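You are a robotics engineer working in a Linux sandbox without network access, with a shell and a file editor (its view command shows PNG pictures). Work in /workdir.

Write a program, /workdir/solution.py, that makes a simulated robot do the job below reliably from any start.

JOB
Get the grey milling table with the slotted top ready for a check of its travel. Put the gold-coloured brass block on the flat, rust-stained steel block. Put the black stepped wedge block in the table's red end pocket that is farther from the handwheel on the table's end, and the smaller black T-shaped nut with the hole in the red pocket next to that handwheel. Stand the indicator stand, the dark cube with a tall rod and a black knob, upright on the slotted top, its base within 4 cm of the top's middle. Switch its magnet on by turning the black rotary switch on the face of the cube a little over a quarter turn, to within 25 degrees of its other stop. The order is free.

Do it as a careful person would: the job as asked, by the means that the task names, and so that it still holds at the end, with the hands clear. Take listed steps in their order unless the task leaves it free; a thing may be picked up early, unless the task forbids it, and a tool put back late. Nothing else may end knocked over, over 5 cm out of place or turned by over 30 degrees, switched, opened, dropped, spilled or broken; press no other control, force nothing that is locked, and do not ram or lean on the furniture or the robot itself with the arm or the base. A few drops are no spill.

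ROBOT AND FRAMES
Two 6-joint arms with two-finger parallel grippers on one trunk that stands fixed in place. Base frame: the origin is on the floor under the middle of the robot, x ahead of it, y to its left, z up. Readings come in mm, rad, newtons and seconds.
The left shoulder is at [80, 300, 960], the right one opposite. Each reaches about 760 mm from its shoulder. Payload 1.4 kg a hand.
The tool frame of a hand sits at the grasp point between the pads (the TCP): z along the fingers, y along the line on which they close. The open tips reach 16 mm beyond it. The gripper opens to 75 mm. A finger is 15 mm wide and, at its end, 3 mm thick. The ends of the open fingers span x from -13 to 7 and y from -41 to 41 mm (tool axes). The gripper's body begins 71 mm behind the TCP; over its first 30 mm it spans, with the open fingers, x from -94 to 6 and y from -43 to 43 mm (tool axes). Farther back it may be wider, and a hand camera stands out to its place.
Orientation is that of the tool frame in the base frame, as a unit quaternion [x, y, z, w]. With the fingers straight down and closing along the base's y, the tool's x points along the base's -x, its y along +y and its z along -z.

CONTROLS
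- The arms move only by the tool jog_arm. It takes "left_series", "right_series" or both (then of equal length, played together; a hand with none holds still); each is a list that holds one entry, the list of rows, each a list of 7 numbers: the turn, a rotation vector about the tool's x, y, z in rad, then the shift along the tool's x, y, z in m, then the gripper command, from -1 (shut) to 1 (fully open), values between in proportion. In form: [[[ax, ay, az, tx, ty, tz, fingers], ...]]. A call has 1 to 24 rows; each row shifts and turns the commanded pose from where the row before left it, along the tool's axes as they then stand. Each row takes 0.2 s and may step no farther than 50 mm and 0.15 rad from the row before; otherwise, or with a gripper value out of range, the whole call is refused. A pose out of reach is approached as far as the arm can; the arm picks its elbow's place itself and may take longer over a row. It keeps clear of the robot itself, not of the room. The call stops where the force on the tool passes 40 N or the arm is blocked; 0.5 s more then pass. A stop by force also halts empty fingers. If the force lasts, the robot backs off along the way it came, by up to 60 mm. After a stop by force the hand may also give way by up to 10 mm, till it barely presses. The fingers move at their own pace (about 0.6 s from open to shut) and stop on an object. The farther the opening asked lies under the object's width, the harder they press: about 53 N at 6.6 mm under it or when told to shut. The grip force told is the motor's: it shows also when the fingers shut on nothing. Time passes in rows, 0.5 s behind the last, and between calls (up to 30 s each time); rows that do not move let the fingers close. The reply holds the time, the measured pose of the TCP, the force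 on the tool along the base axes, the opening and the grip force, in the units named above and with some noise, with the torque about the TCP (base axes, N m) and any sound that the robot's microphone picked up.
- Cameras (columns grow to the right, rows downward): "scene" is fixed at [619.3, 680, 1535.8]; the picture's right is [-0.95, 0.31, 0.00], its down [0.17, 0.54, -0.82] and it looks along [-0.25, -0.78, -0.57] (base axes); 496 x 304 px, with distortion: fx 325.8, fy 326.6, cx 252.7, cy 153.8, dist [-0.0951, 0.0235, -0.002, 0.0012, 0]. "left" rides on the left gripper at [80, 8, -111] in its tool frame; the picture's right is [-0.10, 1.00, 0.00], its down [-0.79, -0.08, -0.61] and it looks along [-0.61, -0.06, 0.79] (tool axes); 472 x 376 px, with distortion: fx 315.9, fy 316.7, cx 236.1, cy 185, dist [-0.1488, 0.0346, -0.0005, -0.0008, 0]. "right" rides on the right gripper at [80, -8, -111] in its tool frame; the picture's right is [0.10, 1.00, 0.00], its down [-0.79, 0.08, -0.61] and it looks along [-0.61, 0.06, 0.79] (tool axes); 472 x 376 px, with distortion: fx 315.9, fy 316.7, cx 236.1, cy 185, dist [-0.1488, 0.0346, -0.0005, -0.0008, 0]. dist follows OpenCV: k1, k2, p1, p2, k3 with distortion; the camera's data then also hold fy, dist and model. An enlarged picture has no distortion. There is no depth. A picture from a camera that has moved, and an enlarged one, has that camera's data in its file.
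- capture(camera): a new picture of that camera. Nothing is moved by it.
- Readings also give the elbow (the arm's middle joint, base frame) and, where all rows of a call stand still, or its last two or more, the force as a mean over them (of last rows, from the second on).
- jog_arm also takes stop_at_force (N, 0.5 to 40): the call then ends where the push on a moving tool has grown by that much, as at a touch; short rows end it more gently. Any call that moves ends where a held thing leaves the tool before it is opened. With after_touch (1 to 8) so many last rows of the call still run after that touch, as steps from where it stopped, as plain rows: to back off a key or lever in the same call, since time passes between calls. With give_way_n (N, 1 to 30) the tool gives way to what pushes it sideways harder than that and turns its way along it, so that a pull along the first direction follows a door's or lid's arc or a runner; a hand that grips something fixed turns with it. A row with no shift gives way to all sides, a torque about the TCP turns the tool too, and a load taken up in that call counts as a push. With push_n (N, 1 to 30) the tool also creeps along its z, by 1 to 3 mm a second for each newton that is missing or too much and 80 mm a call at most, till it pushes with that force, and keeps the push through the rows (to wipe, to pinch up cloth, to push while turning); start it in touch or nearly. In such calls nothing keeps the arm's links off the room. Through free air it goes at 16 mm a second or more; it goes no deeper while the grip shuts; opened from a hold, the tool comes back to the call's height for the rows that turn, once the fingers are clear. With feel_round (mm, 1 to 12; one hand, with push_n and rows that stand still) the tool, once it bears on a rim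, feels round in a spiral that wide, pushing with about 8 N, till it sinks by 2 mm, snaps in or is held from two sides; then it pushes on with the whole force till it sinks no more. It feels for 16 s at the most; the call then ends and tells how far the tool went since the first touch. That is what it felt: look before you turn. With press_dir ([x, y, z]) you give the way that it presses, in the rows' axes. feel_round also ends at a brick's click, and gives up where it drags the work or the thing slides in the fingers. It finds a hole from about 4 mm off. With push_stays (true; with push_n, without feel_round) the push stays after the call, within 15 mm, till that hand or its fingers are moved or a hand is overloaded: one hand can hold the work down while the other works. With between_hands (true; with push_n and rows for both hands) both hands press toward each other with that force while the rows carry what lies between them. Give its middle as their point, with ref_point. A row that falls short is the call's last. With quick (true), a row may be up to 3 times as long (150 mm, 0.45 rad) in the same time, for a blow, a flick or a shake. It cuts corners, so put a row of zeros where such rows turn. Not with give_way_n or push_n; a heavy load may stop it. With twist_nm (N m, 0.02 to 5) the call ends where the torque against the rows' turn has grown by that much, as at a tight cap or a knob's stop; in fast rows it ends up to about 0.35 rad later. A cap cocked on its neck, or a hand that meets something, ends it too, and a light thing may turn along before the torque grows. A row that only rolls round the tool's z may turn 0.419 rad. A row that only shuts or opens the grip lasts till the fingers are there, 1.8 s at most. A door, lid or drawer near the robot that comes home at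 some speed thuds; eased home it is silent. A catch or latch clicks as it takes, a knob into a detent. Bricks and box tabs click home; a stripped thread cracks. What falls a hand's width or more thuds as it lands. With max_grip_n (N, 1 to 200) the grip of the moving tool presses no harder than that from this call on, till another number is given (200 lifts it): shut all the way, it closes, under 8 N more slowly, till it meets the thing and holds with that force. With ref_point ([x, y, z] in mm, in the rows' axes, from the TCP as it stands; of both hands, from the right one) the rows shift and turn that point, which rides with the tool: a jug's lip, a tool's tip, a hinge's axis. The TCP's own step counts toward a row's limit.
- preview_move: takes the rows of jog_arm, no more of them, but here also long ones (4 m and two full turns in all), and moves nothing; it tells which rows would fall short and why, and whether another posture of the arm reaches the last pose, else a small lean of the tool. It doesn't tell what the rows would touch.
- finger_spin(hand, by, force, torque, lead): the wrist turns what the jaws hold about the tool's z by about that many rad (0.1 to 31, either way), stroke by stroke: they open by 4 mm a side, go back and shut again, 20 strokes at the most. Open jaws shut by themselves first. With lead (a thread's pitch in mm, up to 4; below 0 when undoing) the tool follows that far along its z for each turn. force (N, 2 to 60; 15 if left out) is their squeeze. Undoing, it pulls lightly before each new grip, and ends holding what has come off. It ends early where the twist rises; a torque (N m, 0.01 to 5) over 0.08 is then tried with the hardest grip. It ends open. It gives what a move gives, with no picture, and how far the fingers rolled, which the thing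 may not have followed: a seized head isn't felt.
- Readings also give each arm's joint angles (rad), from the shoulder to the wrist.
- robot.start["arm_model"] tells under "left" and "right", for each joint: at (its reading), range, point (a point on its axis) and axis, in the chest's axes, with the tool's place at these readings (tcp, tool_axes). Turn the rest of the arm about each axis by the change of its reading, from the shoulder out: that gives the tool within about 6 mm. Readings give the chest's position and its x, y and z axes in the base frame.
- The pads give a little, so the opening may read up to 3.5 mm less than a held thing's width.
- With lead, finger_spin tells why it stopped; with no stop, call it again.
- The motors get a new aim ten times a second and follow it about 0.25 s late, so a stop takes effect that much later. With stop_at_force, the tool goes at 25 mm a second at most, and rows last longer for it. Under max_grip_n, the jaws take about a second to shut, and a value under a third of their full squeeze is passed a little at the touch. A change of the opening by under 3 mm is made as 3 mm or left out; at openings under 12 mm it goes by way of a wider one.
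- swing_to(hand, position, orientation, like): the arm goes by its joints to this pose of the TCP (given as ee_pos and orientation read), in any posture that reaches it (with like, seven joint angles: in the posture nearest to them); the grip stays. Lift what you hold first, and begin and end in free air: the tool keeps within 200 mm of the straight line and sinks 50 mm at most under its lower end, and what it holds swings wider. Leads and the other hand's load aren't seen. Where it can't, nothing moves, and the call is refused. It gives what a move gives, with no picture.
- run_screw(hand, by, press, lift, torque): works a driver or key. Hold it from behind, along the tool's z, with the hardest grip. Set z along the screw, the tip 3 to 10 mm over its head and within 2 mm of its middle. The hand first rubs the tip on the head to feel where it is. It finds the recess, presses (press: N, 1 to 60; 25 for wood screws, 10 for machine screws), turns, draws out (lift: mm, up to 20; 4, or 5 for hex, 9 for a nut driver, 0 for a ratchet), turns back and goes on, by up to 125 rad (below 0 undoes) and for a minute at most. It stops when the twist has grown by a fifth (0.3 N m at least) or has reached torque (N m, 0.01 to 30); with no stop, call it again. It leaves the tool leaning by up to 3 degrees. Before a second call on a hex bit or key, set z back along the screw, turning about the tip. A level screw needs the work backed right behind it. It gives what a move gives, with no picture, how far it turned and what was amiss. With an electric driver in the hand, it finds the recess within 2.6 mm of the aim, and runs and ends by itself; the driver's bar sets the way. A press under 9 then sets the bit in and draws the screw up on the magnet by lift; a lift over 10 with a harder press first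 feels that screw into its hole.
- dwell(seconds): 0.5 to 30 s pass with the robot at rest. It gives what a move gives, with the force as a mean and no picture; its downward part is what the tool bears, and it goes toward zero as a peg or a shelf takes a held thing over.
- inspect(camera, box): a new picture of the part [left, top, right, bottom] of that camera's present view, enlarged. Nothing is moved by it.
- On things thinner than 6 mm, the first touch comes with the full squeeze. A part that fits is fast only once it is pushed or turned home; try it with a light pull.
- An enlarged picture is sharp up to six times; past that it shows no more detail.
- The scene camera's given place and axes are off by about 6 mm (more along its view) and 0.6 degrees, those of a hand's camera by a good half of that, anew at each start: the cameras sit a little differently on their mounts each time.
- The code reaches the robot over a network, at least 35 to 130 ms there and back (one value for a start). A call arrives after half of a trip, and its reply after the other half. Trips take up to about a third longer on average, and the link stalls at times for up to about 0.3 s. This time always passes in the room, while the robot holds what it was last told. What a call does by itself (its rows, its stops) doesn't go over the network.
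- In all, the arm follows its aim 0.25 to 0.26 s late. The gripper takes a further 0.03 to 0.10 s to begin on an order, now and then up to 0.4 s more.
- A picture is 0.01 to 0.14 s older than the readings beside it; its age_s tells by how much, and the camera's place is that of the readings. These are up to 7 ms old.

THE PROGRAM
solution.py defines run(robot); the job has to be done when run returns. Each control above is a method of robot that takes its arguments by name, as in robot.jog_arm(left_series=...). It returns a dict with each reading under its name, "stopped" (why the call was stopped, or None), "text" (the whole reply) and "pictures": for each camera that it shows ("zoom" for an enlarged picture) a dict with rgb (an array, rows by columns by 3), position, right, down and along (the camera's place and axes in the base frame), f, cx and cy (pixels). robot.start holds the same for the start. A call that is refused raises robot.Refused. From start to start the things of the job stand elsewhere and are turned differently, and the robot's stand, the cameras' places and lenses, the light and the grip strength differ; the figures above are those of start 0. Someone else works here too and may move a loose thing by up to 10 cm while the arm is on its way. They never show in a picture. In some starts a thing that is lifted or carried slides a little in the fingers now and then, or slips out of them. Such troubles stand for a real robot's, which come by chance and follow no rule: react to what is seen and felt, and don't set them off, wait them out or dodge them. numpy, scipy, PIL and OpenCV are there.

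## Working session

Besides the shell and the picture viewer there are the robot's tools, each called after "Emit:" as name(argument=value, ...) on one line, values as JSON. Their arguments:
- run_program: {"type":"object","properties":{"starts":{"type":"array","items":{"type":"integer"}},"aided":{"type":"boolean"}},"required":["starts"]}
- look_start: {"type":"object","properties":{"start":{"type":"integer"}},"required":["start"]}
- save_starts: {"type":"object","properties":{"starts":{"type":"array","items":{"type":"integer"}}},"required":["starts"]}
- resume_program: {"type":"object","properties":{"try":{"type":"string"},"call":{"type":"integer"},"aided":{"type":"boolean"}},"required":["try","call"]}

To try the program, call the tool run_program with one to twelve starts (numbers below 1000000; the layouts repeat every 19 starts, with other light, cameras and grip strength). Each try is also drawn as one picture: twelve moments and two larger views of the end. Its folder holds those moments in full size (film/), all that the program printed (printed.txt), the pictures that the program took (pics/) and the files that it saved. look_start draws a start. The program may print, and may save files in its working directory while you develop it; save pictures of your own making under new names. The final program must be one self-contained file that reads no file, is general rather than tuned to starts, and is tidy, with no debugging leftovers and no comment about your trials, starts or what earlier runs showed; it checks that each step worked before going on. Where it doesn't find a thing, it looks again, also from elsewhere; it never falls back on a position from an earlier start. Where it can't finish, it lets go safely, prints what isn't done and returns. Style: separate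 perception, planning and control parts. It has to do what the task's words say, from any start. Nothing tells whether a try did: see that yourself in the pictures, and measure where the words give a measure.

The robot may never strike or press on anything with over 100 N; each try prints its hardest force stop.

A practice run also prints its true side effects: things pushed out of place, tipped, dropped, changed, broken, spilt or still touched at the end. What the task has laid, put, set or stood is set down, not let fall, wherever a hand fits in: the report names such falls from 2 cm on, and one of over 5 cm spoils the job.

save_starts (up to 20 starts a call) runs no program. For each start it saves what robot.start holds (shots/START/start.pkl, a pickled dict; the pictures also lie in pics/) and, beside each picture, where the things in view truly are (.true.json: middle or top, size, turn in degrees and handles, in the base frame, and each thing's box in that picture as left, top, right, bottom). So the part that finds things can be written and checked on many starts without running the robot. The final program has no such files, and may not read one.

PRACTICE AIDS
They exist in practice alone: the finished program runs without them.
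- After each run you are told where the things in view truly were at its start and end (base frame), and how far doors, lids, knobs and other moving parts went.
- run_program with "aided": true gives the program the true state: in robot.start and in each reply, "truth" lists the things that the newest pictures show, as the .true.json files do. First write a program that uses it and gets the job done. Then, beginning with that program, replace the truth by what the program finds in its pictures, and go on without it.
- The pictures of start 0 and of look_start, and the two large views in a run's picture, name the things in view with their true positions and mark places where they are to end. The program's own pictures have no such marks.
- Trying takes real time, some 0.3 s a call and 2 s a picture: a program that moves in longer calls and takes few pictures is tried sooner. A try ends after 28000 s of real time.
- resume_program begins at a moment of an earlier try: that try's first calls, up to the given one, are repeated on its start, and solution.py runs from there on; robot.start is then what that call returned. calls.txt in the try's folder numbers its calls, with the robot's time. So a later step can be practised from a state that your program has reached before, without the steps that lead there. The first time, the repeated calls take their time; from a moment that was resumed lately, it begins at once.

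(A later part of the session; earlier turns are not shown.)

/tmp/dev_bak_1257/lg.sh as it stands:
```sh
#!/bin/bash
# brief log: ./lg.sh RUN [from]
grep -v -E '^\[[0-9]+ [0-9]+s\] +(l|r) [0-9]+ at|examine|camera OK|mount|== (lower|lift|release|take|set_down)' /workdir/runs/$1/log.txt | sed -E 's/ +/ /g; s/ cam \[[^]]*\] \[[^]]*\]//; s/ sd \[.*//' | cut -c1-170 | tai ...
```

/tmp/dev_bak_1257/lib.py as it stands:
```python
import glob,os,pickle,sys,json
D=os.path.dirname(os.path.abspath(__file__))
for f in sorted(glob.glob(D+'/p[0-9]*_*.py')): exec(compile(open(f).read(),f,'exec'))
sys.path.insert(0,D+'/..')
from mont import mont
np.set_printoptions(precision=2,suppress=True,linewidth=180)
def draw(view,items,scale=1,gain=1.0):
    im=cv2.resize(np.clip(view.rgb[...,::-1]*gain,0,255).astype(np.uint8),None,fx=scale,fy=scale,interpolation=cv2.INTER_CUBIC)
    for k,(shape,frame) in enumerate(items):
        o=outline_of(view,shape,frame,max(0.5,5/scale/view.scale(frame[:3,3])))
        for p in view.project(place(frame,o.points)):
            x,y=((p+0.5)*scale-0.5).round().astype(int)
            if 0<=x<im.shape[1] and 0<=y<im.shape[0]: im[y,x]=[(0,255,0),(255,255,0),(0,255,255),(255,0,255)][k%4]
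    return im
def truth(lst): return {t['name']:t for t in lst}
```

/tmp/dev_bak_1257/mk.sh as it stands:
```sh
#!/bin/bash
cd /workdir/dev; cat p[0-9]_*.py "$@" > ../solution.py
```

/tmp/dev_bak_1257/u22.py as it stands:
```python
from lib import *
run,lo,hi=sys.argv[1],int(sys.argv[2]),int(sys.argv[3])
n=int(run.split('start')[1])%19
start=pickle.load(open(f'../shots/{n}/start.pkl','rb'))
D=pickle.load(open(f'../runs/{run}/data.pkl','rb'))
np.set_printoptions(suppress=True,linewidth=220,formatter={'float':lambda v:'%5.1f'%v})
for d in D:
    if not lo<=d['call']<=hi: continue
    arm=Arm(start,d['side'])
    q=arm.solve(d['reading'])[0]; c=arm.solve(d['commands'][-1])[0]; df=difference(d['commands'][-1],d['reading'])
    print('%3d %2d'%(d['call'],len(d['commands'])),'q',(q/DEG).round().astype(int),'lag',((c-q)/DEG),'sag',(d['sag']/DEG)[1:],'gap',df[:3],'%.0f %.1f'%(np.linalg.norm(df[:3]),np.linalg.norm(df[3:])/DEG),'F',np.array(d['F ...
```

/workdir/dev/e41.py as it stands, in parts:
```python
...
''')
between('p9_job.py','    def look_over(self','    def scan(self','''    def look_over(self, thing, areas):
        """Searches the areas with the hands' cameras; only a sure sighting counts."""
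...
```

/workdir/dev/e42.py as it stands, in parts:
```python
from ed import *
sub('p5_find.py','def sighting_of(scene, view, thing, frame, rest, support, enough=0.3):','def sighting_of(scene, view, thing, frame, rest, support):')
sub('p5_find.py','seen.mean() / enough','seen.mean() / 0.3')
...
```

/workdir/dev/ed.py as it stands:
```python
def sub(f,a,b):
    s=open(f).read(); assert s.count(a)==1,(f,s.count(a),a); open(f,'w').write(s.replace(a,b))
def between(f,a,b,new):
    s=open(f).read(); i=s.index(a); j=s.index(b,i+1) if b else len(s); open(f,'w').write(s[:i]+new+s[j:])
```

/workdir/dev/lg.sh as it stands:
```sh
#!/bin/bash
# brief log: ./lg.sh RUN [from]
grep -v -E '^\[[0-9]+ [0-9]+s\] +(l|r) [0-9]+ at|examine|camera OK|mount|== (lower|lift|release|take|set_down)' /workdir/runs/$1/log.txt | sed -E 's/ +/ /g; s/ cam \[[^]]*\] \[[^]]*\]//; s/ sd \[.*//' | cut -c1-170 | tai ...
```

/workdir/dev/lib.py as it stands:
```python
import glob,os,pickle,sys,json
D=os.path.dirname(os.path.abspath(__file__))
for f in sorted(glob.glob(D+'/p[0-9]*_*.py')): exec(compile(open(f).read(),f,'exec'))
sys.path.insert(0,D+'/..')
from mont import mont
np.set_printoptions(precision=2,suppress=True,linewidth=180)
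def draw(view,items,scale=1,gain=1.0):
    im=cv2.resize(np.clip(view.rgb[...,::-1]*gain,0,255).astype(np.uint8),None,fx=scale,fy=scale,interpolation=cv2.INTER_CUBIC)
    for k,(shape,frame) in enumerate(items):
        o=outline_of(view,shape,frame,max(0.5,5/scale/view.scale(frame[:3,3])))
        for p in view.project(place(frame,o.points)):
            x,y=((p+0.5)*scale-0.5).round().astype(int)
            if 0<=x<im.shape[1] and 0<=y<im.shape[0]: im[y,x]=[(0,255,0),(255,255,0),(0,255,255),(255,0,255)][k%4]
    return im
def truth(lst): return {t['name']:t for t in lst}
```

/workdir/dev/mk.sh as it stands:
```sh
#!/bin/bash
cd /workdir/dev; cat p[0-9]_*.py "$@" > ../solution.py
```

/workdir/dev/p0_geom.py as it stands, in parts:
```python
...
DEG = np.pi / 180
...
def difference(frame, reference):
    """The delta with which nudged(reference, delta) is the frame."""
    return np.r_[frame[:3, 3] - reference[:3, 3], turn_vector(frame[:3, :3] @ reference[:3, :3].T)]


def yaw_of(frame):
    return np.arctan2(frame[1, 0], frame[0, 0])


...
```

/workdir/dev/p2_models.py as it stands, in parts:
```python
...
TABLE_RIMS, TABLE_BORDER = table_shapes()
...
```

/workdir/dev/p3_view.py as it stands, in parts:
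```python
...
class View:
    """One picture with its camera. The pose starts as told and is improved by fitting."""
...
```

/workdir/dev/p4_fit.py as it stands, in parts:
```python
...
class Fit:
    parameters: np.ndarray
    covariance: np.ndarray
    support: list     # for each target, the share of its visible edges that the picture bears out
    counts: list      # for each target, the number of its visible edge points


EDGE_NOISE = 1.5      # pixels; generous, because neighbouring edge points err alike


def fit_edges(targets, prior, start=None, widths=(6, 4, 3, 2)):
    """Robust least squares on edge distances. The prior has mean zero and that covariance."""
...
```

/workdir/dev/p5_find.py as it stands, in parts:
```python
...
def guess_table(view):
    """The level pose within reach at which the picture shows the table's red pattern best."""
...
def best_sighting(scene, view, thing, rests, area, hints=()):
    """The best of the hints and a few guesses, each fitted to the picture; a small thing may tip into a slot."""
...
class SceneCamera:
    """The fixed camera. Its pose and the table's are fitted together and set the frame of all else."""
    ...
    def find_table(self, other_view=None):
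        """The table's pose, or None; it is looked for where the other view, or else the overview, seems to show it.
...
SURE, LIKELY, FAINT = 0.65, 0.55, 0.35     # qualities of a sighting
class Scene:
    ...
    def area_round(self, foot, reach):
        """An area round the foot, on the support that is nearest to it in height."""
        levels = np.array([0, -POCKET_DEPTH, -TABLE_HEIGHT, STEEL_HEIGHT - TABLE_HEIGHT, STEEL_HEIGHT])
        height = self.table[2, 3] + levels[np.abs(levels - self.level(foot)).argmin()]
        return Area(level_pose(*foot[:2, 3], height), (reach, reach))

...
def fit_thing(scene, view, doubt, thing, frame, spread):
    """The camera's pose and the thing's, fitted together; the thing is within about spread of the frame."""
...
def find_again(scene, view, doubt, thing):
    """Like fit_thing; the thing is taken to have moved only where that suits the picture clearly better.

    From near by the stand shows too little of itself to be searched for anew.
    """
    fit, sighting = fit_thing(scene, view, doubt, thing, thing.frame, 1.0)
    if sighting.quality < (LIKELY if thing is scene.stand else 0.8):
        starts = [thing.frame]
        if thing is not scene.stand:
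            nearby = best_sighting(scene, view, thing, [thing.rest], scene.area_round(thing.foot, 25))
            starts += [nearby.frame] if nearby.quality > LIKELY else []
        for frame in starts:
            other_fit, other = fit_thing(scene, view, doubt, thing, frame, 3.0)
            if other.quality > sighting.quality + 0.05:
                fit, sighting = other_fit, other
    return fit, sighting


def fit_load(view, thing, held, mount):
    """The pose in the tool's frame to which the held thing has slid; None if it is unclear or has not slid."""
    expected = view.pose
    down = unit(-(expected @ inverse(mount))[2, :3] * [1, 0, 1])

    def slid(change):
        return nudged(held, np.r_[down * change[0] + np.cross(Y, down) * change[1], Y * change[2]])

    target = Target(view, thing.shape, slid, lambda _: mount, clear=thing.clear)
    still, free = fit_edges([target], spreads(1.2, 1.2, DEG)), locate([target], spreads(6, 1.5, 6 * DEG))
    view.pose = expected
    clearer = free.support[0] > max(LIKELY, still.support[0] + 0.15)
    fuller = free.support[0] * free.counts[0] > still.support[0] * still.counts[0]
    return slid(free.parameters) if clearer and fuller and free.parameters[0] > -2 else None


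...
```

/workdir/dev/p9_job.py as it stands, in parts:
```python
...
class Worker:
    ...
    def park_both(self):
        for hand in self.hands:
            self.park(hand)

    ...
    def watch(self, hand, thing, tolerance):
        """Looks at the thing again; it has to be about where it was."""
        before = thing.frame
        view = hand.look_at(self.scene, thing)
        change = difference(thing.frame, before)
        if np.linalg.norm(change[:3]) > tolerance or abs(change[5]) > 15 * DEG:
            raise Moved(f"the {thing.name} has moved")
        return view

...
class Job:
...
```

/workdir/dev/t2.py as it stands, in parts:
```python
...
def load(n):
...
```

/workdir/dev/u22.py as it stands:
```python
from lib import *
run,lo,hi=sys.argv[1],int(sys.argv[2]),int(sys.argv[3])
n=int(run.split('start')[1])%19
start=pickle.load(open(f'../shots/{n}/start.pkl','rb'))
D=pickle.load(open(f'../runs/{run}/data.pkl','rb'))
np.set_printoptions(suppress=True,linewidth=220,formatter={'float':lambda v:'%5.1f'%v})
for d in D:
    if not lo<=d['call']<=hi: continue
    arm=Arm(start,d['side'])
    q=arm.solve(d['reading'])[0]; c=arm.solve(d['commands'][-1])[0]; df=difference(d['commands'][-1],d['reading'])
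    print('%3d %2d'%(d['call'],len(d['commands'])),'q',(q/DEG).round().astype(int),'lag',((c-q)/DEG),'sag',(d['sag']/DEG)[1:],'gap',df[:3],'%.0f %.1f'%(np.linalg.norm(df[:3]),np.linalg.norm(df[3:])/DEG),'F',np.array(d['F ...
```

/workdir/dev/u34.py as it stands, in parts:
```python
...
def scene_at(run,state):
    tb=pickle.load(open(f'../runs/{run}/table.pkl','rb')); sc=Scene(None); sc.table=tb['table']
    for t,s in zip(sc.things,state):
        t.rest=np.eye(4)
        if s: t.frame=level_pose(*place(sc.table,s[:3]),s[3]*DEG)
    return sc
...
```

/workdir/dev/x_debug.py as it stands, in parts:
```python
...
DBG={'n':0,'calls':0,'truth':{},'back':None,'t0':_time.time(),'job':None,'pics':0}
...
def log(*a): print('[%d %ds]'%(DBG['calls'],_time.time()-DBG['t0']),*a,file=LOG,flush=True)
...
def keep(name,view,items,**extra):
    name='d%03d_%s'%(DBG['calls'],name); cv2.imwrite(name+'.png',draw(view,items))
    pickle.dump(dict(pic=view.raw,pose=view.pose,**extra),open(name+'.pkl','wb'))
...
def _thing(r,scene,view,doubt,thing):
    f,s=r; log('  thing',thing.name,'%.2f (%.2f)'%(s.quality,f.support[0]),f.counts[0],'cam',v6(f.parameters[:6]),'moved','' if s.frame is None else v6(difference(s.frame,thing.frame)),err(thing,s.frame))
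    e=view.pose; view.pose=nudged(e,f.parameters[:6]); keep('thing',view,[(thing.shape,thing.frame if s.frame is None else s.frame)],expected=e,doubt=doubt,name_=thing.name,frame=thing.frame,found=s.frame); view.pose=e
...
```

```bash
cd /workdir/dev; ./lg.sh 020_start49 | cut -c1-150 | sed -n 1,70p
```

```text
[7 27s] table [ 535.8 -278.9 971.8] 0.0
[22 270s] survey [('indic', (-21, 239, -97, -73)), ('steel', (-99, 357, -97, 40)), ('brass', (-32, 103, 0, 24)), ('wedge', (21, -17, 0, 152)), ('T-nut
[22 270s] plan T-nut right cost 6.6 width 22 low 4 skew 0 tilt 35 head 2 to [ -48. -196. -16.] 10 goal
[22 270s] == calibrate
[26 284s] plan T-nut right cost 6.5 width 22 low 4 skew 0 tilt 35 head 2 to [ -48. -196. -16.] 10 goal
[28 290s] thing T-nut 0.87 (0.87) 59 moved [-0.4 0.3 -0.3] [ 0. 0. -0.1] 
[30 295s] thing T-nut 0.92 (0.92) 72 moved [ 0.1 0.1 -0.2] [ 0. 0. -0.1] 
[37 316s] load 0.92 58 [-0.4 -0.6 2.8] 
[45 342s] thing T-nut 0.96 (0.96) 32 moved [ 1. 0.4 -0. ] [ 0. 0. -0.1] 
[45 348s] plan wedge block right cost 15.5 width 25 low 2.5 skew 0 tilt 35 head -29 to [ -25.5 -130. 0. ] -160 stop
[47 362s] thing wedge block 0.81 (0.81) 56 moved [ 21.5 -10.6 0.1] [ 0. 0. 179.2] 
[47 362s] FAILURE Moved the wedge block has moved
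[47 367s] plan wedge block right cost 13.4 width 17 low 16 skew -12 tilt 48 head 62 to [ 48. 192. -16.] -20 goal
[49 384s] thing wedge block 0.79 (0.79) 191 moved [-20.7 11.5 -0.7] [ 0. 0. 179.9] 
[49 384s] FAILURE Moved the wedge block has moved
[49 389s] plan wedge block right cost 15.5 width 25 low 2.5 skew 0 tilt 35 head -30 to [ -25.5 -130. 0. ] -160 stop
[51 405s] thing wedge block 0.78 (0.78) 47 moved [ 20.1 -11.6 0.8] [ 0. 0. 179.7] 
[51 405s] FAILURE Moved the wedge block has moved
[51 411s] plan wedge block right cost 13.4 width 17 low 16 skew -12 tilt 48 head 62 to [ 48. 192. -16.] -20 goal
[53 425s] thing wedge block 0.80 (0.80) 183 moved [-20. 11.5 -0.8] [ -0. -0. -179.6] 
[53 425s] FAILURE Moved the wedge block has moved
[53 430s] plan wedge block right cost 15.6 width 25 low 2.5 skew 0 tilt 35 head -29 to [ -25.5 -130. 0. ] -160 stop
[55 447s] thing wedge block 0.70 (0.70) 182 moved [ 0.7 -0.3 0.1] [0. 0. 0.2] 
[57 455s] thing wedge block 0.87 (0.87) 221 moved [ 0. -1.3 -0.1] [0. 0. 0.1] 
[64 474s] STOPPED stopped in row 4 (right hand): the held thing left the tool; the commanded pose is now the measured one
[64 474s] FAILURE Failure a move of the right hand failed (stopped in row 4 (right hand): the held thing left the tool; the commanded pose is now the 
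[78 533s] survey [('indic', (-21, 240, -97, -73)), ('steel', (-99, 357, -97, 40)), ('brass', (-32, 103, 0, 24)), ('wedge', (27, -18, 0, 157)), ('T-nut
[78 537s] plan wedge block right cost 15.6 width 25 low 2.5 skew 0 tilt 35 head -24 to [ -25.5 -130. 0. ] -160 stop
[80 554s] thing wedge block 0.73 (0.73) 182 moved [ 0.9 0.9 -0. ] [ 0. 0. -0.6] 
[82 562s] thing wedge block 0.87 (0.87) 221 moved [ 0.3 -1.4 -0.3] [ 0. 0. -0.1] 
[90 592s] load 0.76 187 [-0.6 0.4 -0.4] 
[95 615s] thing wedge block 0.71 (0.71) 182 moved [-2. -1.5 -0.6] [ 0. 0. -0.5] 
[95 620s] plan wedge block none 80
[95 623s] plan wedge block none 80
[95 625s] plan brass block right cost 5.9 width 50 low 2.5 skew 0 tilt 27 head 9 to [-98.6 356.7 -77.2] 40 goal
[97 646s] thing brass block 0.69 (0.69) 80 moved [-0.5 -0.4 -0.3] [ 0. 0. -0.1] 
[99 653s] thing brass block 0.62 (0.62) 99 moved [-0.1 -0.1 -0.2] [ 0. 0. -0.2] 
[106 678s] load 0.71 93 [-0.8 -1.3 -1.8] 
[106 678s] camera NO 0.00 0 [0. 0. 0.] [0. 0. 0.]
[106 678s] thing steel block 0.81 (0.81) 110 moved [-0.1 0.5 0.1] [0. 0. 0.2] 
[112 696s] camera NO 0.00 0 [0. 0. 0.] [0. 0. 0.]
[112 697s] thing brass block 0.86 (0.86) 85 moved [-0. 0.8 0.1] [ 0. 0. -0.2] 
[112 702s] plan wedge block right cost 10.2 width 17 low 16 skew 0 tilt 48 head -58 to [ 48. 192. -16.] -20 goal
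[114 718s] thing wedge block 0.83 (0.83) 150 moved [ 0.2 -0.5 0.1] [0. 0. 0.7] 
[117 725s] thing wedge block 0.87 (0.87) 90 moved [ 0.2 -0.3 0.2] [0. 0. 0.1] 
[125 752s] load 0.54 105 [-0.8 -0.1 -0.9] 
[133 780s] thing wedge block 0.73 (0.73) 138 moved [-2.1 0.9 0.2] [ 0. 0. -0.7] 
[133 782s] plan indicator stand right cost 4.6 width 12 low 2.5 skew 0 tilt 75 head -13 to [ 0. -4. 0.] -110 goal
[135 792s] camera NO 0.00 0 [0. 0. 0.] [0. 0. 0.]
[135 793s] thing indicator stand 0.74 (0.74) 140 moved [ 0.4 -0. -0.1] [ 0. 0. -0.4] 
[137 797s] camera NO 0.00 0 [0. 0. 0.] [0. 0. 0.]
[137 797s] thing indicator stand 0.75 (0.75) 201 moved [ 0.7 -0.5 0. ] [ 0. 0. -1.4] 
[142 805s] == heave
[151 893s] survey [('indic', (2, -2, 0, -107)), ('steel', (-99, 357, -97, 40)), ('brass', (-99, 359, -77, 40)), ('wedge', (46, 194, -16, -20)), ('T-nu
[151 893s] == turn_switch
[153 901s] thing indicator stand 0.77 (0.77) 214 moved [-0.6 -0.9 -0.3] [0. 0. 0.2] 
[153 901s] switch -1 [0.2 0.4 0.1] 0.71 truth None
[155 905s] thing indicator stand 0.77 (0.77) 193 moved [-0.2 -0.4 -0.2] [0. 0. 0.] 
[155 906s] switch 1 [0.1 0.2 0.2] 0.70 truth None
[162 927s] SOUND ['heard: click']
[166 936s] thing indicator stand 0.88 (0.88) 148 moved [-0.2 0. -0.1] [0. 0. 0.6] 
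[166 936s] switch 100 [-0. -0. 0.3] 0.68 truth None
[172 959s] survey [('indic', (2, -2, 0, -105)), ('steel', (-99, 357, -97, 40)), ('brass', (-99, 358, -77, 40)), ('wedge', (46, 194, -16, -20)), ('T-nu
[172 959s] end
```

```bash
cd /workdir/dev; sed -n '30,40p;104,135p' ../runs/020_start53/log.txt | grep -v examine | sed -E 's/ +/ /g; s/ sd \[.*//' | cut -c1-190; python u22.py 020_start53 43 55; grep -n -B16 -A2 "STOPPED" ../runs/020_start46/log.txt | sed -E 's/ +/ /g; s/ sd \[.*//' | cut -c1-170;  grep -n -B10 -A1 "STOPPED" ../runs/020_start49/log.txt | sed -E 's/ +/ /g; s/ sd \[.*//' | cut -c1-170
```

```text
[41 309s] survey [('indic', (62, 457, -97, -43)), ('steel', (-44, 346, -97, -14)), ('brass', (-26, 127, 0, 96)), ('wedge', (26, 6, 0, 62)), ('T-nut', (4, -43, 0, -3))]
[41 310s] plan T-nut right cost 4.9 width 11.6 low 8 skew 0 tilt 39 head -24 to [ 0. -196. -16.] -0 goal
[41 310s] == take
[43 320s] r 25 at [ 498.6 -120.6 1038.4] miss [-1.6 0.9 -1.1] [-0.3 0.1 0.3] trim [0. 0. 0. 0. 0. 0.] open 40.0
[44 322s] camera OK 0.94 676 [-0.4 1.2 0. ] [-0. 0. 0.]
[44 325s] thing T-nut 0.80 (0.80) 68 cam [-0.1 0.3 0.1] [-0. 0. -0.] moved [-0.1 -0.4 -0. ] [ 0. -0. 0.9] 
[45 329s] r 6 at [ 519.2 -122.4 1006.6] miss [-0.9 -0.4 0.1] [-0.1 0.2 0. ] trim [0. 0. 0. 0. 0. 0.] open 40.0
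[46 331s] camera OK 0.93 645 [-1.6 0.6 -1.1] [-0.1 -0.1 0.1]
[46 332s] thing T-nut 0.83 (0.83) 79 cam [ 0. -0. -0.] [ 0. -0. 0.] moved [ 1.3 -1.2 0.2] [-2. 11. 2.7] 
[47 338s] r 6 at [ 523.2 -123.2 993. ] miss [-2.7 -0.4 -9.1] [-0.7 1.5 -0. ] trim [0. 0. 0. 0. 0. 0.] open 40.0
[48 340s] r 1 at [ 531. -121.3 1013. ] miss [ 5.1 1.5 10.8] [ 0.9 -2.2 0.2] trim [-0.1 -0.3 -0.3 -0.2 -0.1 -0.1] open 40.0
[93 475s] mount [ 80.6 5.6 -113.8]
[93 475s] camera OK 0.96 468 [-5.8 2.2 2.1] [-1.5 -0.6 -2.2]
[94 479s] l 6 at [ 416. 150.4 1081.6] miss [-1.1 -0.6 0.4] [ 0. -0.5 0.2] trim [0. 0. 0. 0. 0. 0.] open 74.9
[95 481s] camera OK 0.96 588 [-0.8 -1.7 0.9] [-0.1 -0.2 0. ]
[95 482s] plan wedge block left cost 8.6 width 17 low 16 skew 0 tilt 54 head 10 to [ 0. 192. -16.] 10 goal
[95 482s] == take
[96 487s] l 11 at [ 517.4 -59.8 1037.5] miss [ 0.1 2. -2.3] [ 0.1 -0.3 -0.1] trim [0. 0. 0. 0. 0. 0.] open 45.1
[97 490s] camera OK 0.94 726 [ 0.7 1.2 -3.2] [ 0.4 0.1 -0.1]
[97 490s] thing wedge block 0.91 (0.91) 87 cam [-0. 0.1 0. ] [-0. 0. -0.] moved [-0.1 -0.1 0. ] [ 0. 0. -0.] 
[98 492s] l 1 at [ 517.8 -62.7 1038.8] miss [ 0.6 -0.8 -1. ] [0.1 0.2 0. ] trim [ 0.1 0.5 -1. 0.5 0. 0.2] open 45.1
[99 495s] l 6 at [ 540.8 -75.2 1014.1] miss [ 0.7 -1.1 1.1] [-0.2 0.2 0.4] trim [ 0.1 0.5 -1. 0.5 0. 0.2] open 45.1
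[100 498s] camera OK 0.93 812 [-1.8 0. -0.8] [ 0.1 -0.1 -0.1]
[100 499s] thing wedge block 0.87 (0.87) 71 cam [-0. -1.1 0. ] [ 0. -0. 0.] moved [0.2 0.8 0. ] [ 0. 0. -0.2] 
[101 502s] l 3 at [ 540.7 -74.4 1008.3] miss [ 0.4 -1.1 1.3] [-0.1 0. 0.3] trim [ 0.1 0.5 -1. 0.5 0. 0.2] open 45.1
[102 503s] l 1 at [ 541.3 -74.4 1007.7] miss [ 1. -1.1 0.7] [-0.1 -0. 0.1] trim [ 0. 0.3 -0.2 -0. -0.2 0. ] open 45.1
[103 504s] l 1 at [ 541. -74.2 1006.6] miss [ 0.7 -0.9 -0.4] [-0. 0.1 0. ] trim [ 0. -0. 0.6 -0.3 -0.3 -0.1] open 45.1
[104 507s] l 1 at [ 541.2 -73.5 1003.5] miss [ 0.8 -0.2 -3.6] [ 0.1 0.1 -0.3] trim [ 0. -0. 0.6 -0.3 -0.3 -0.1] open 21.4
[104 507s] == lift
[105 510s] l 2 at [ 541.7 -74.2 1004.3] miss [ 1.3 -1. -2.7] [-0.1 -0.4 -0.4] trim [ 0. -0. 0.6 -0.3 -0.3 -0.1] open 21.4
[106 514s] STOPPED stopped in row 4 (left hand): the held thing left the tool; the commanded pose is now the measured one
[106 514s] FAILURE Failure a move of the left hand failed (stopped in row 4 (left hand): the held thing left the tool; the commanded pose is now the measured one)
[107 515s] l 1 at [ 543.7 -76.7 1034.9] miss [-0. -0. -0.1] [ 0. 0. -0.] trim [0. 0. 0. 0. 0. 0.] open 0.0
[108 517s] l 3 at [ 540. -72.9 1024.3] miss [-1. 0.8 -4.1] [ 0.2 0.4 -0.1] trim [0. 0. 0. 0. 0. 0.] open 0.0
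[110 529s] l 32 at [ 190.5 483.8 1047.3] miss [ 1.5 -0.7 -1.9] [-0.1 -0.2 -0. ] trim [0. 0. 0. 0. 0. 0.] open 74.9
[121 570s] survey [('indic', (62, 457, -97, -43)), ('steel', (-44, 346, -97, -14)), ('brass', (-26, 127, 0, 96)), ('wedge', (25, 1, 0, 61)), ('T-nut', (0, -197, -16, 0))]
[121 571s] plan wedge block left cost 8.7 width 17 low 16 skew 0 tilt 57 head 9 to [ 0. 192. -16.] 10 goal
[121 571s] == take
 43 25 q [ 25  28  62  58 104  22] lag [ -0.0   0.8  -1.1   0.5   0.1   0.5] sag [  0.0   0.0   0.0   0.0   0.0] gap [  1.9   0.8  -1.3] 2 0.5 F [ -9.1  -5.2  -5.6] T [  0.0   0.1   0.0]
 45  6 q [ 23  30  66  52 102  21] lag [ -0.2   0.6   0.6  -0.7  -0.3  -0.3] sag [  0.0   0.0   0.0   0.0   0.0] gap [  1.4  -1.0  -7.7] 8 0.6 F [  2.8   2.1   3.1] T [ -0.1   0.1  -0.1]
 47  6 q [21 52 27 81 98 18] lag [ -0.4  -0.1  -1.0  -0.2  -0.5  -0.3] sag [  0.0   0.0   0.0   0.0   0.0] gap [  3.3  -0.9   5.6] 7 1.3 F [  2.9   2.1   2.9] T [ -0.0   0.1  -0.1]
 48  1 q [21 51 25 79 98 18] lag [ -0.3  -0.4   0.3   0.3  -0.3  -0.0] sag [  0.0   0.0   0.0   0.0   0.0] gap [ -1.5  -2.2   1.9] 3 0.3 F [  8.5   3.7   2.2] T [ -0.1   0.1  -0.1]
 49  1 q [21 52 26 81 98 18] lag [ -0.1   0.0   1.0  -0.1   0.1   0.3] sag [  0.0   0.0   0.0   0.0   0.0] gap [ -1.2  -1.2  -4.6] 5 0.9 F [  6.5   3.2   3.9] T [ -0.1   0.1   0.0]
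 50  1 q [21 52 26 80 98 18] lag [  0.1  -1.4   1.3  -0.6   0.3   0.4] sag [  0.0   0.0   0.0   0.0   0.0] gap [ -1.4  -0.2   5.6] 6 0.7 F [  7.5   3.1   2.1] T [ -0.1   0.1  -0.0]
 51  1 q [21 52 25 81 98 18] lag [  0.0  -1.7   3.0  -1.3   0.0   0.3] sag [  0.0   0.0   0.0   0.0   0.0] gap [ -2.2  -0.3   1.3] 3 0.3 F [ -6.6  -3.0  -0.3] T [  0.0  -0.1  -0.0]
 52  1 q [21 54 22 83 98 18] lag [  0.0  -2.9   5.2  -3.3   0.2   0.3] sag [ -0.1  -0.1  -0.1   0.0  -0.0] gap [  0.6   0.1   2.3] 2 1.0 F [ -2.3  -0.5  -1.6] T [  0.0   0.0   0.0]
 53  1 q [21 49 28 77 98 18] lag [  0.0   1.6  -1.7   2.8   0.1   0.2] sag [ -0.1  -0.1  -0.1   0.0  -0.0] gap [ -6.0  -2.5  -8.1] 10 2.7 F [ -2.8  -1.2  -2.2] T [ -0.0  -0.1   0.0]
 54  1 q [21 50 27 79 98 18] lag [ -0.0   0.6  -0.4   0.7   0.1   0.2] sag [ -0.1  -0.1  -0.1   0.0   0.0] gap [ -1.5  -0.6  -3.6] 4 0.9 F [-10.2  -4.7  -5.6] T [  0.0  -0.0   0.0]
 55  7 q [19 37 49 73 89 -1] lag [ -0.4  -0.3  -2.3   0.8  -0.7  -0.5] sag [ -0.1  -0.1  -0.1  -0.0   0.0] gap [  2.9  -1.2  13.0] 13 1.8 F [ -4.0   0.3  -4.7] T [  0.0   0.0  -0.0]
59-[60 320s] == take
60-[61 328s] r 22 at [ 551. -234.3 1043.4] miss [-0.4 0.2 0.6] [-0. 0.1 -0.3] trim [0. 0. 0. 0. 0. 0.] open 52.9
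61-[62 330s] camera OK 0.90 633 [-0.8 0.7 0.7] [ 0.1 -0.1 -0.1]
62-[62 332s] thing wedge block 0.86 (0.86) 49 cam [ 0.1 -0.3 -0.1] [ 0. -0. 0.] moved [ 0.3 0.7 -0. ] [ 0. 0. -0.4] 
63-[63 335s] r 6 at [ 571.3 -232.3 1008.6] miss [-2.9 0.3 -3.5] [-0.1 0.9 -0.1] trim [0. 0. 0. 0. 0. 0.] open 52.9
64-[64 337s] camera OK 0.90 627 [ 1.1 0.3 -0.7] [-0. -0. -0.]
65-[64 337s] thing wedge block 0.91 (0.91) 53 cam [-0.1 0.1 0.1] [0. 0. 0.] moved [ 0.3 -0.1 -0.3] [ 0. 0. -0.] 
66-[65 340s] r 3 at [ 574. -232. 1003.5] miss [-0.5 0.5 -2.3] [-0.1 0.3 -0.3] trim [0. 0. 0. 0. 0. 0.] open 52.9
67-[66 342s] r 1 at [ 574.2 -232.1 1004. ] miss [-0.3 0.5 -1.8] [-0.1 0.3 0.2] trim [-0.1 -0.1 -0.1 0. -0.2 -0.1] open 52.9
68-[67 343s] r 1 at [ 575.6 -233.8 1007.3] miss [ 1.1 -1.2 1.5] [-0.1 -0.3 -0.1] trim [-0.1 -0.3 -0.1 -0.1 -0.2 -0.1] open 52.9
69-[68 344s] r 1 at [ 574.3 -232.4 1006.2] miss [-0.2 0.2 0.4] [ 0.2 0. -0.1] trim [-0.1 -0.2 -0. -0. -0.3 -0. ] open 52.9
70-[69 347s] r 1 at [ 574.3 -232.5 1006.4] miss [-0.2 0.1 0.6] [ 0.3 -0.1 -0. ] trim [-0.1 -0.2 -0. -0. -0.3 -0. ] open 24.9
71-[69 347s] == lift
72-[70 350s] r 2 at [ 574.8 -231.9 1007. ] miss [0.4 0.6 1.3] [ 0.4 -0.3 0.1] trim [-0.1 -0.2 -0. -0. -0.3 -0. ] open 24.9
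73-[71 353s] r 5 at [ 574.3 -232.4 1033.5] miss [0. 0.2 2.2] [ 0.4 -0.6 0.1] trim [-0.1 -0.2 -0. -0. -0.3 -0. ] open 24.9
74-[71 353s] == set_down
75:[72 357s] STOPPED stopped in row 5 (right hand): the held thing left the tool; the commanded pose is now the measured one
76-[72 357s] FAILURE Failure a move of the right hand failed (stopped in row 5 (right hand): the held thing left the tool; the commanded pose is now the measured one)
77-[73 358s] r 1 at [ 568.2 -163.7 1044. ] miss [ 0. -0.1 -0.1] [-0. 0. -0.] trim [0. 0. 0. 0. 0. 0.] open 0.0
75-[56 452s] r 6 at [ 558.5 -295.1 1000.8] miss [-0.9 0.4 0.5] [0.2 0.1 0. ] trim [0. 0. 0. 0. 0. 0.] open 53.3
76-[57 455s] camera OK 0.92 720 [ 0.1 -0.2 -0.4] [ 0.1 -0.1 0.3]
77-[57 455s] thing wedge block 0.87 (0.87) 221 cam [ 0. 1.1 -0. ] [-0. 0. -0.1] moved [ 0. -1.3 -0.1] [0. 0. 0.1] 
78-[58 459s] r 3 at [ 559. -297.1 991.9] miss [-0.4 -0.3 -2.2] [ 0.3 0.2 -0.1] trim [0. 0. 0. 0. 0. 0.] open 53.3
79-[59 460s] r 1 at [ 560.8 -296.8 997. ] miss [ 1.4 -0.1 2.9] [ 0.1 -0.7 -0.1] trim [ 0.1 -0.1 -0.1 0. 0.1 -0.1] open 53.3
80-[60 461s] r 1 at [ 559.6 -296.9 996.2] miss [ 0.2 -0.2 2. ] [-0.1 -0.1 0.2] trim [ 0.1 0. -0.1 0.2 0.1 -0.2] open 53.3
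81-[61 463s] r 1 at [ 558.4 -296.5 991.9] miss [-1.1 0.3 -2.3] [-0.1 0.4 0. ] trim [ 0.1 0.1 0. 0.1 0.1 -0.1] open 53.3
82-[62 467s] r 1 at [ 558.7 -296.3 989.4] miss [-0.7 0.5 -4.7] [0.2 0.3 0.1] trim [ 0.1 0.1 0. 0.1 0.1 -0.1] open 24.8
83-[62 467s] == lift
84-[63 469s] r 2 at [ 558.5 -296. 989.5] miss [-1. 0.9 -4.7] [0.2 0.4 0.1] trim [ 0.1 0.1 0. 0.1 0.1 -0.1] open 24.8
85:[64 474s] STOPPED stopped in row 4 (right hand): the held thing left the tool; the commanded pose is now the measured one
86-[64 474s] FAILURE Failure a move of the right hand failed (stopped in row 4 (right hand): the held thing left the tool; the commanded pose is now the measured one)
```

```bash
cd /workdir/dev; python -c "
import cv2,numpy as np
ims=[cv2.imread('../runs/'+n+'_thing.png') for n in ('020_start49/d047','020_start49/d049','020_start49/d055','020_start49/d057')]
ims=[cv2.resize(i[40:260,100:380],None,fx=2.4,fy=2.4) for i in ims]
cv2.imwrite('../v/a.png',np.vstack([np.hstack(ims[:2]),np.hstack(ims[2:])]))"
```

```text
(no output)
```

View /workdir/v/a.png

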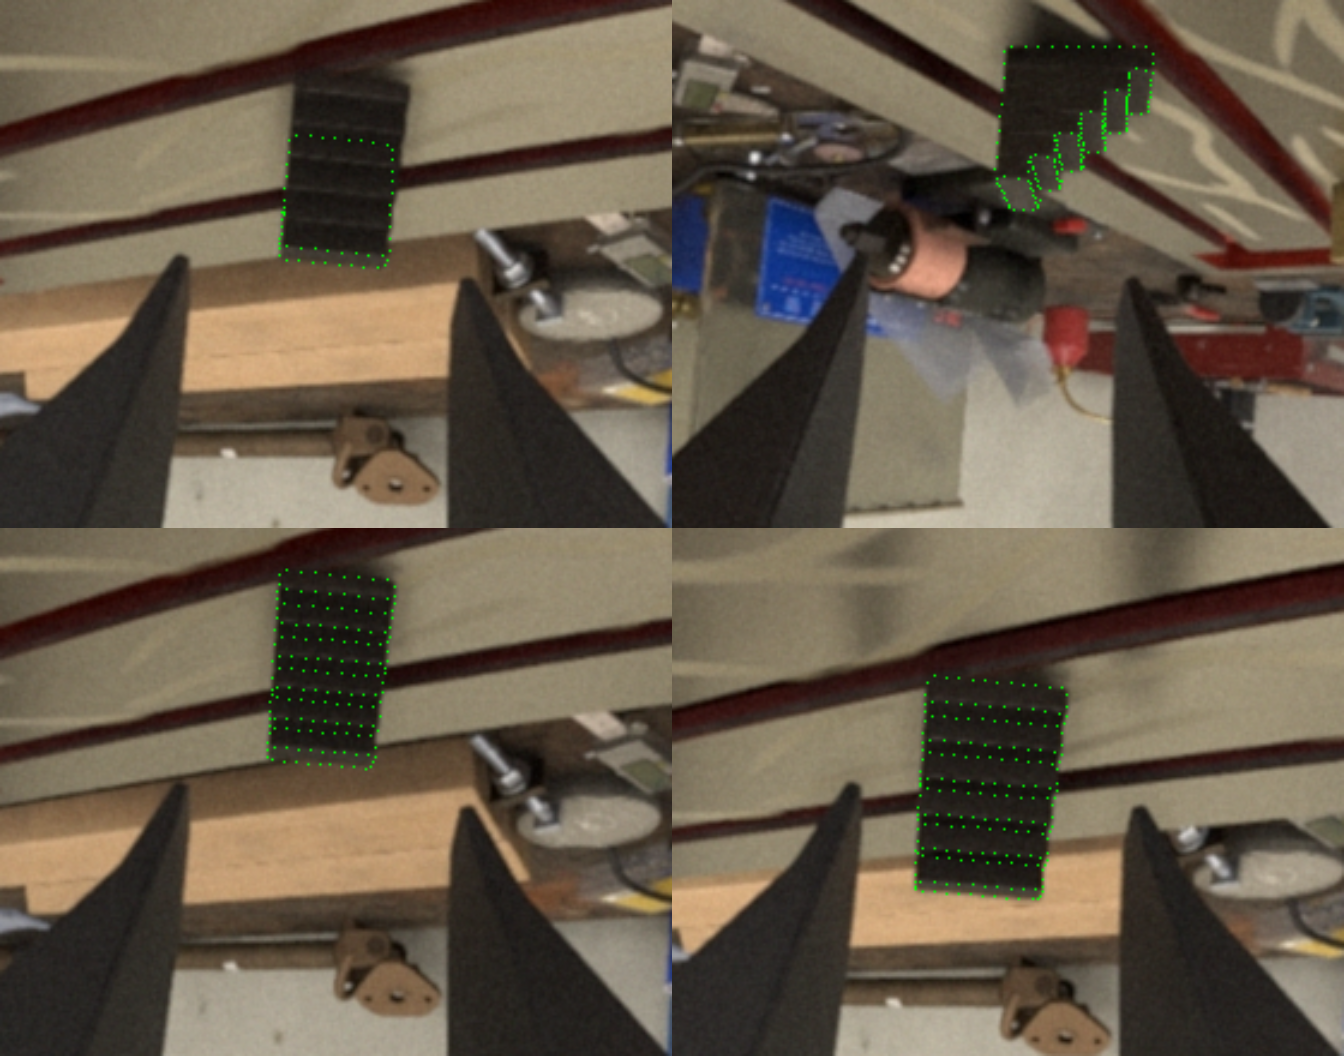

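```bash
cd /workdir/dev; cat > e43.py <<'E'
from ed import *
sub('p4_fit.py','''    counts: list      # for each target, the number of its visible edge points
''','''    counts: list      # for each target, the number of its visible edge points

    def beats(self, other):
        """Whether its first target suits the picture clearly better, and not just by showing fewer edges."""
        return (self.support[0] > other.support[0] + 0.15
                and self.support[0] * self.counts[0] > other.support[0] * other.counts[0])
''')
sub('p5_find.py','''    clearer = free.support[0] > max(LIKELY, still.support[0] + 0.15)
    fuller = free.support[0] * free.counts[0] > still.support[0] * still.counts[0]
    return slid(free.parameters) if clearer and fuller and free.parameters[0] > -2 else None
''','''    has_slid = free.support[0] > LIKELY and free.beats(still) and free.parameters[0] > -2
    return slid(free.parameters) if has_slid else None
''')
between('p5_find.py','    fit, sighting = fit_thing(scene, view, doubt, thing, thing.frame, 1.0)','def fit_load','''    fit, sighting = fit_thing(scene, view, doubt, thing, thing.frame, 1.0)
    if sighting.quality < (LIKELY if thing is scene.stand else 0.8):
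        loose_fit, loose = fit_thing(scene, view, doubt, thing, thing.frame, 3.0)
        if loose.quality > sighting.quality + 0.05:
            fit, sighting = loose_fit, loose
    if sighting.quality < 0.8 and thing is not scene.stand:
        nearby = best_sighting(scene, view, thing, [thing.rest], scene.area_round(thing.foot, 25))
        if nearby.quality > LIKELY:
            other_fit, other = fit_thing(scene, view, doubt, thing, nearby.frame, 3.0)
            if other.quality > sighting.quality and (sighting.quality < LIKELY or other_fit.beats(fit)):
                fit, sighting = other_fit, other
    return fit, sighting


''')
sub('p9_job.py','abs(change[5]) > 15 * DEG','np.linalg.norm(change[3:]) > 9 * DEG')
E
PYTHONPATH=. python e43.py; ./mk.sh x_debug.py; cat > u35.py <<'E'
from u34 import *
for run,state,names in (('020_start49',[(-21,239,-97,-73),(-99,357,-97,40),(-32,103,0,24),None,None],('d047','d049','d051','d055')),('020_start53',[(62,457,-97,-43),(-44,346,-97,-14),(-26,127,0,96),(26,6,0,62),None],('d044','d046'))):
    sc=scene_at(run,state)
    for n in names:
        d=pickle.load(open(f'../runs/{run}/{n}_thing.pkl','rb')); v=View(d['pic']); v.pose=d['expected']
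        thing=[t for t in sc.things if t.name==d['name_']][0]; thing.frame=d['frame']
        f,s=find_again(sc,v,d['doubt'],thing); c=difference(s.frame,d['frame']); print(run,n,'%.2f'%s.quality,f.counts,c[:3],c[3:]/DEG)
E
python u35.py
```

```text
020_start49 d047 0.74 [182] [0.93 0.39 0.03] [ 0.   0.  -0.3]
020_start49 d049 0.79 [191] [-20.75  11.55  -0.7 ] [  0.     0.   179.94]
020_start49 d051 0.71 [174] [ 0.77 -0.44  0.1 ] [0.   0.   0.32]
020_start49 d055 0.70 [182] [ 0.72 -0.34  0.12] [0.   0.   0.23]
020_start53 d044 0.80 [68] [-0.07 -0.41 -0.01] [ 0.   -0.    0.85]
020_start53 d046 0.75 [81] [-0.24 -0.63 -0.12] [0.   0.   0.83]
```

```bash
cd /workdir/dev; cat > x_fb.py <<'E'


_find=SceneCamera.find_table
def _fb(s,other=None):
    if other is None: return None
    g=guess_table(other); log('guess',g[:3,3],yaw_of(g)/DEG); keep('over',other,[(TABLE_RIMS,g)])
    r=_find(s,other); log('found',None if r is None else r[:3,3])
    DBG['n']+=1
    return r if DBG['n']==2 else None
SceneCamera.find_table=_fb
def _work(s): s.worker.park_both(); s.worker.find_table()
Job.work=_work
E
./mk.sh x_debug.py x_fb.py
```

```text
(no output)
```

Emit:
run_program(starts=[11,5], aided=true)

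```text
start 11: the program ran to its end; ended at 10 s after 2 calls; force stops 0; side effects: none; picture: runs/021_start11/film.png
truly, at the start (base frame, mm): brass block middle [497.0, -172.0, 990.0], turned 24.0 degrees; steel block middle [430.0, 82.0, 890.0], turned 40.0 degrees; step block middle [550.0, -292.0, 992.0], turned 151.0 degrees; left red pocket top [529.0, -81.0, 961.0], turned -90.0 degrees; T-slot nut middle [463.0, -421.0, 984.0], turned 75.0 degrees; right red pocket top [528.0, -469.0, 961.0], turned -90.0 degrees; magnetic indicator stand middle [507.0, -36.0, 992.0], turned -72.0 degrees; slotted table top top [529.0, -278.0, 977.0], turned -90.0 degrees; front handwheel middle [361.0, -264.0, 911.0], turned to -1.6 degrees (shut 0.0, open 360.0); front handwheel grip middle [318.0, -234.0, 898.0], turned to -1.1 degrees (shut 0.0, open 360.0); cross slide table middle [507.0, -270.0, 905.0], turned -90.0 degrees; saddle middle [528.0, -270.0, 931.0], slid to -0.0 (shut -25.0, open 75.0); slotted table middle [529.0, -287.0, 960.0], slid to -0.0 (shut -95.0, open 115.0); end handwheel middle [528.0, -554.0, 954.0], turned to 0.6 degrees (shut 0.0, open 360.0); stand arm middle [519.0, -28.0, 985.0], turned to 0.0 degrees (shut 0.0, open 360.0); clamp knob middle [518.0, -63.0, 1012.0], turned to 180.0 degrees (shut 0.0, open 180.0)
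truly, at the end (base frame, mm): brass block middle [497.0, -172.0, 990.0], turned 24.0 degrees; steel block middle [430.0, 82.0, 890.0], turned 40.0 degrees; step block middle [550.0, -292.0, 992.0], turned 151.0 degrees; left red pocket top [529.0, -81.0, 961.0], turned -90.0 degrees; T-slot nut middle [463.0, -421.0, 984.0], turned 75.0 degrees; right red pocket top [528.0, -469.0, 961.0], turned -90.0 degrees; magnetic indicator stand middle [507.0, -36.0, 992.0], turned -72.0 degrees; slotted table top top [529.0, -278.0, 977.0], turned -90.0 degrees; front handwheel middle [361.0, -264.0, 911.0], turned to -1.6 degrees (shut 0.0, open 360.0); front handwheel grip middle [318.0, -234.0, 898.0], turned to -1.1 degrees (shut 0.0, open 360.0); end handwheel middle [528.0, -554.0, 954.0], turned to 0.6 degrees (shut 0.0, open 360.0); end handwheel grip middle [546.0, -597.0, 927.0], turned to 0.2 degrees (shut 0.0, open 360.0); slotted table middle [529.0, -287.0, 960.0], slid to -0.0 (shut -95.0, open 115.0); saddle middle [528.0, -270.0, 931.0], slid to -0.0 (shut -25.0, open 75.0); cross slide table middle [507.0, -270.0, 905.0], turned -90.0 degrees
truly, parts that move: front handwheel turns from 0 (shut) to 360 (open) degrees: -1.6 at the start, -1.6 to -1.6 on the way, -1.6 at the end; front handwheel grip turns from 0 (shut) to 360 (open) degrees: -1.1 at the start, -1.1 to -1.1 on the way, -1.1 at the end; saddle slides from -25 (shut) to 75 (open) mm: -0 at the start, -0 to -0 on the way, -0 at the end; slotted table slides from -95 (shut) to 115 (open) mm: -0 at the start, -0 to -0 on the way, -0 at the end; end handwheel turns from 0 (shut) to 360 (open) degrees: 0.6 at the start, 0.6 to 0.6 on the way, 0.6 at the end; stand arm turns from 0 (shut) to 360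 (open) degrees: 0 at the start, 0 to 0 on the way, 0 at the end; clamp knob turns from 0 (shut) to 180 (open) degrees: 180 at the start, 180 to 180 on the way, 180 at the end; stand clamp slides from -10 (shut) to 75 (open) mm: -0 at the start, -0 to -0 on the way, -0 at the end
^^^^^^^
  File "solution.py", line 1714, in travel
    self.follow(polar_line(self.arm, waypoints, stride))
    ~~~~~~~~~~~^^^^^^^^^^^^^^^^^^^^^^^^^^^^^^^^^^^^^^^^^
  File "solution.py", line 1707, in follow
    self.send(self.commands_for(tools, borne), **options)
    ~~~~~~~~~^^^^^^^^^^^^^^^^^^^^^^^^^^^^^^^^^^^^^^^^^^^^
  File "solution.py", line 2412, in g
    r=f(*a,**k)
  File "solution.py", line 2412, in g
    r=f(*a,**k)
  File "solution.py", line 1671, in send
    raise Failure(f"a pose is out of the {self.side} hand's reach")
<run_path>.Failure: a pose is out of the left hand's reach

start 5: the program ran to its end; ended at 11 s after 2 calls; force stops 0; side effects: none; picture: runs/021_start5/film.png
truly, at the start (base frame, mm): brass block middle [600.0, 1.0, 990.0], turned 151.0 degrees; steel block middle [468.0, 202.0, 890.0], turned 175.0 degrees; step block middle [606.0, -105.0, 992.0], turned 20.0 degrees; left red pocket top [579.0, 119.0, 961.0], turned -90.0 degrees; T-slot nut middle [503.0, -192.0, 984.0], turned 108.0 degrees; right red pocket top [579.0, -269.0, 961.0], turned -90.0 degrees; magnetic indicator stand middle [523.0, 300.0, 992.0], turned -85.0 degrees; slotted table top top [579.0, -78.0, 977.0], turned -90.0 degrees; magnet switch middle [487.0, 297.0, 906.0], turned to 0.0 degrees (shut 0.0, open 100.0); stand arm middle [536.0, 305.0, 985.0], turned to -0.0 degrees (shut 0.0, open 360.0); clamp knob middle [527.0, 271.0, 1012.0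], turned to 180.0 degrees (shut 0.0, open 180.0); right wing screw middle [478.0, -116.0, 946.0], turned to 0.0 degrees (shut 0.0, open 180.0); front handwheel middle [412.0, -64.0, 911.0], turned to -2.5 degrees (shut 0.0, open 360.0); front handwheel grip middle [368.0, -34.0, 898.0], turned to -1.2 degrees (shut 0.0, open 360.0); end handwheel middle [579.0, -353.0, 954.0], turned to 0.6 degrees (shut 0.0, open 360.0); end handwheel grip middle [597.0, -397.0, 927.0], turned to 0.4 degrees (shut 0.0, open 360.0)
truly, at the end (base frame, mm): brass block middle [600.0, 1.0, 990.0], turned 151.0 degrees; steel block middle [468.0, 202.0, 890.0], turned 175.0 degrees; step block middle [606.0, -105.0, 992.0], turned 20.0 degrees; left red pocket top [579.0, 119.0, 961.0], turned -90.0 degrees; T-slot nut middle [503.0, -192.0, 984.0], turned 108.0 degrees; right red pocket top [579.0, -269.0, 961.0], turned -90.0 degrees; magnetic indicator stand middle [523.0, 300.0, 992.0], turned -85.0 degrees; slotted table top top [579.0, -78.0, 977.0], turned -90.0 degrees; magnet switch middle [487.0, 297.0, 906.0], turned to 0.0 degrees (shut 0.0, open 100.0); stand arm middle [536.0, 305.0, 985.0], turned to -0.0 degrees (shut 0.0, open 360.0); clamp knob middle [527.0, 271.0, 1012.0], turned to 180.0 degrees (shut 0.0, open 180.0); end handwheel middle [579.0, -353.0, 954.0], turned to 0.6 degrees (shut 0.0, open 360.0); end handwheel grip middle [597.0, -397.0, 927.0], turned to 0.4 degrees (shut 0.0, open 360.0)
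truly, parts that move: magnet switch turns from 0 (shut) to 100 (open) degrees: 0 at the start, 0 to 0 on the way, 0 at the end; stand arm turns from 0 (shut) to 360 (open) degrees: -0 at the start, -0 to -0 on the way, -0 at the end; clamp knob turns from 0 (shut) to 180 (open) degrees: 180 at the start, 180 to 180 on the way, 180 at the end; right wing screw turns from 0 (shut) to 180 (open) degrees: 0 at the start, 0 to 0 on the way, 0 at the end; front handwheel turns from 0 (shut) to 360 (open) degrees: -2.5 at the start, -2.5 to -2.5 on the way, -2.5 at the end; front handwheel grip turns from 0 (shut) to 360 (open) degrees: -1.2 at the start, -1.2 to -1.2 on the way, -1.2 at the end; end handwheel turns from 0 (shut) to 360 (open) degrees: 0.6 at the start, 0.6 to 0.6 on the way, 0.6 at the end; end handwheel grip turns from 0 (shut) to 360 (open) degrees: 0.4 at the start, 0.4 to 0.4 on the way, 0.4 at the end
^^^^^^^
  File "solution.py", line 1714, in travel
    self.follow(polar_line(self.arm, waypoints, stride))
    ~~~~~~~~~~~^^^^^^^^^^^^^^^^^^^^^^^^^^^^^^^^^^^^^^^^^
  File "solution.py", line 1707, in follow
    self.send(self.commands_for(tools, borne), **options)
    ~~~~~~~~~^^^^^^^^^^^^^^^^^^^^^^^^^^^^^^^^^^^^^^^^^^^^
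  File "solution.py", line 2412, in g
    r=f(*a,**k)
  File "solution.py", line 2412, in g
    r=f(*a,**k)
  File "solution.py", line 1671, in send
    raise Failure(f"a pose is out of the {self.side} hand's reach")
<run_path>.Failure: a pose is out of the left hand's reach
```

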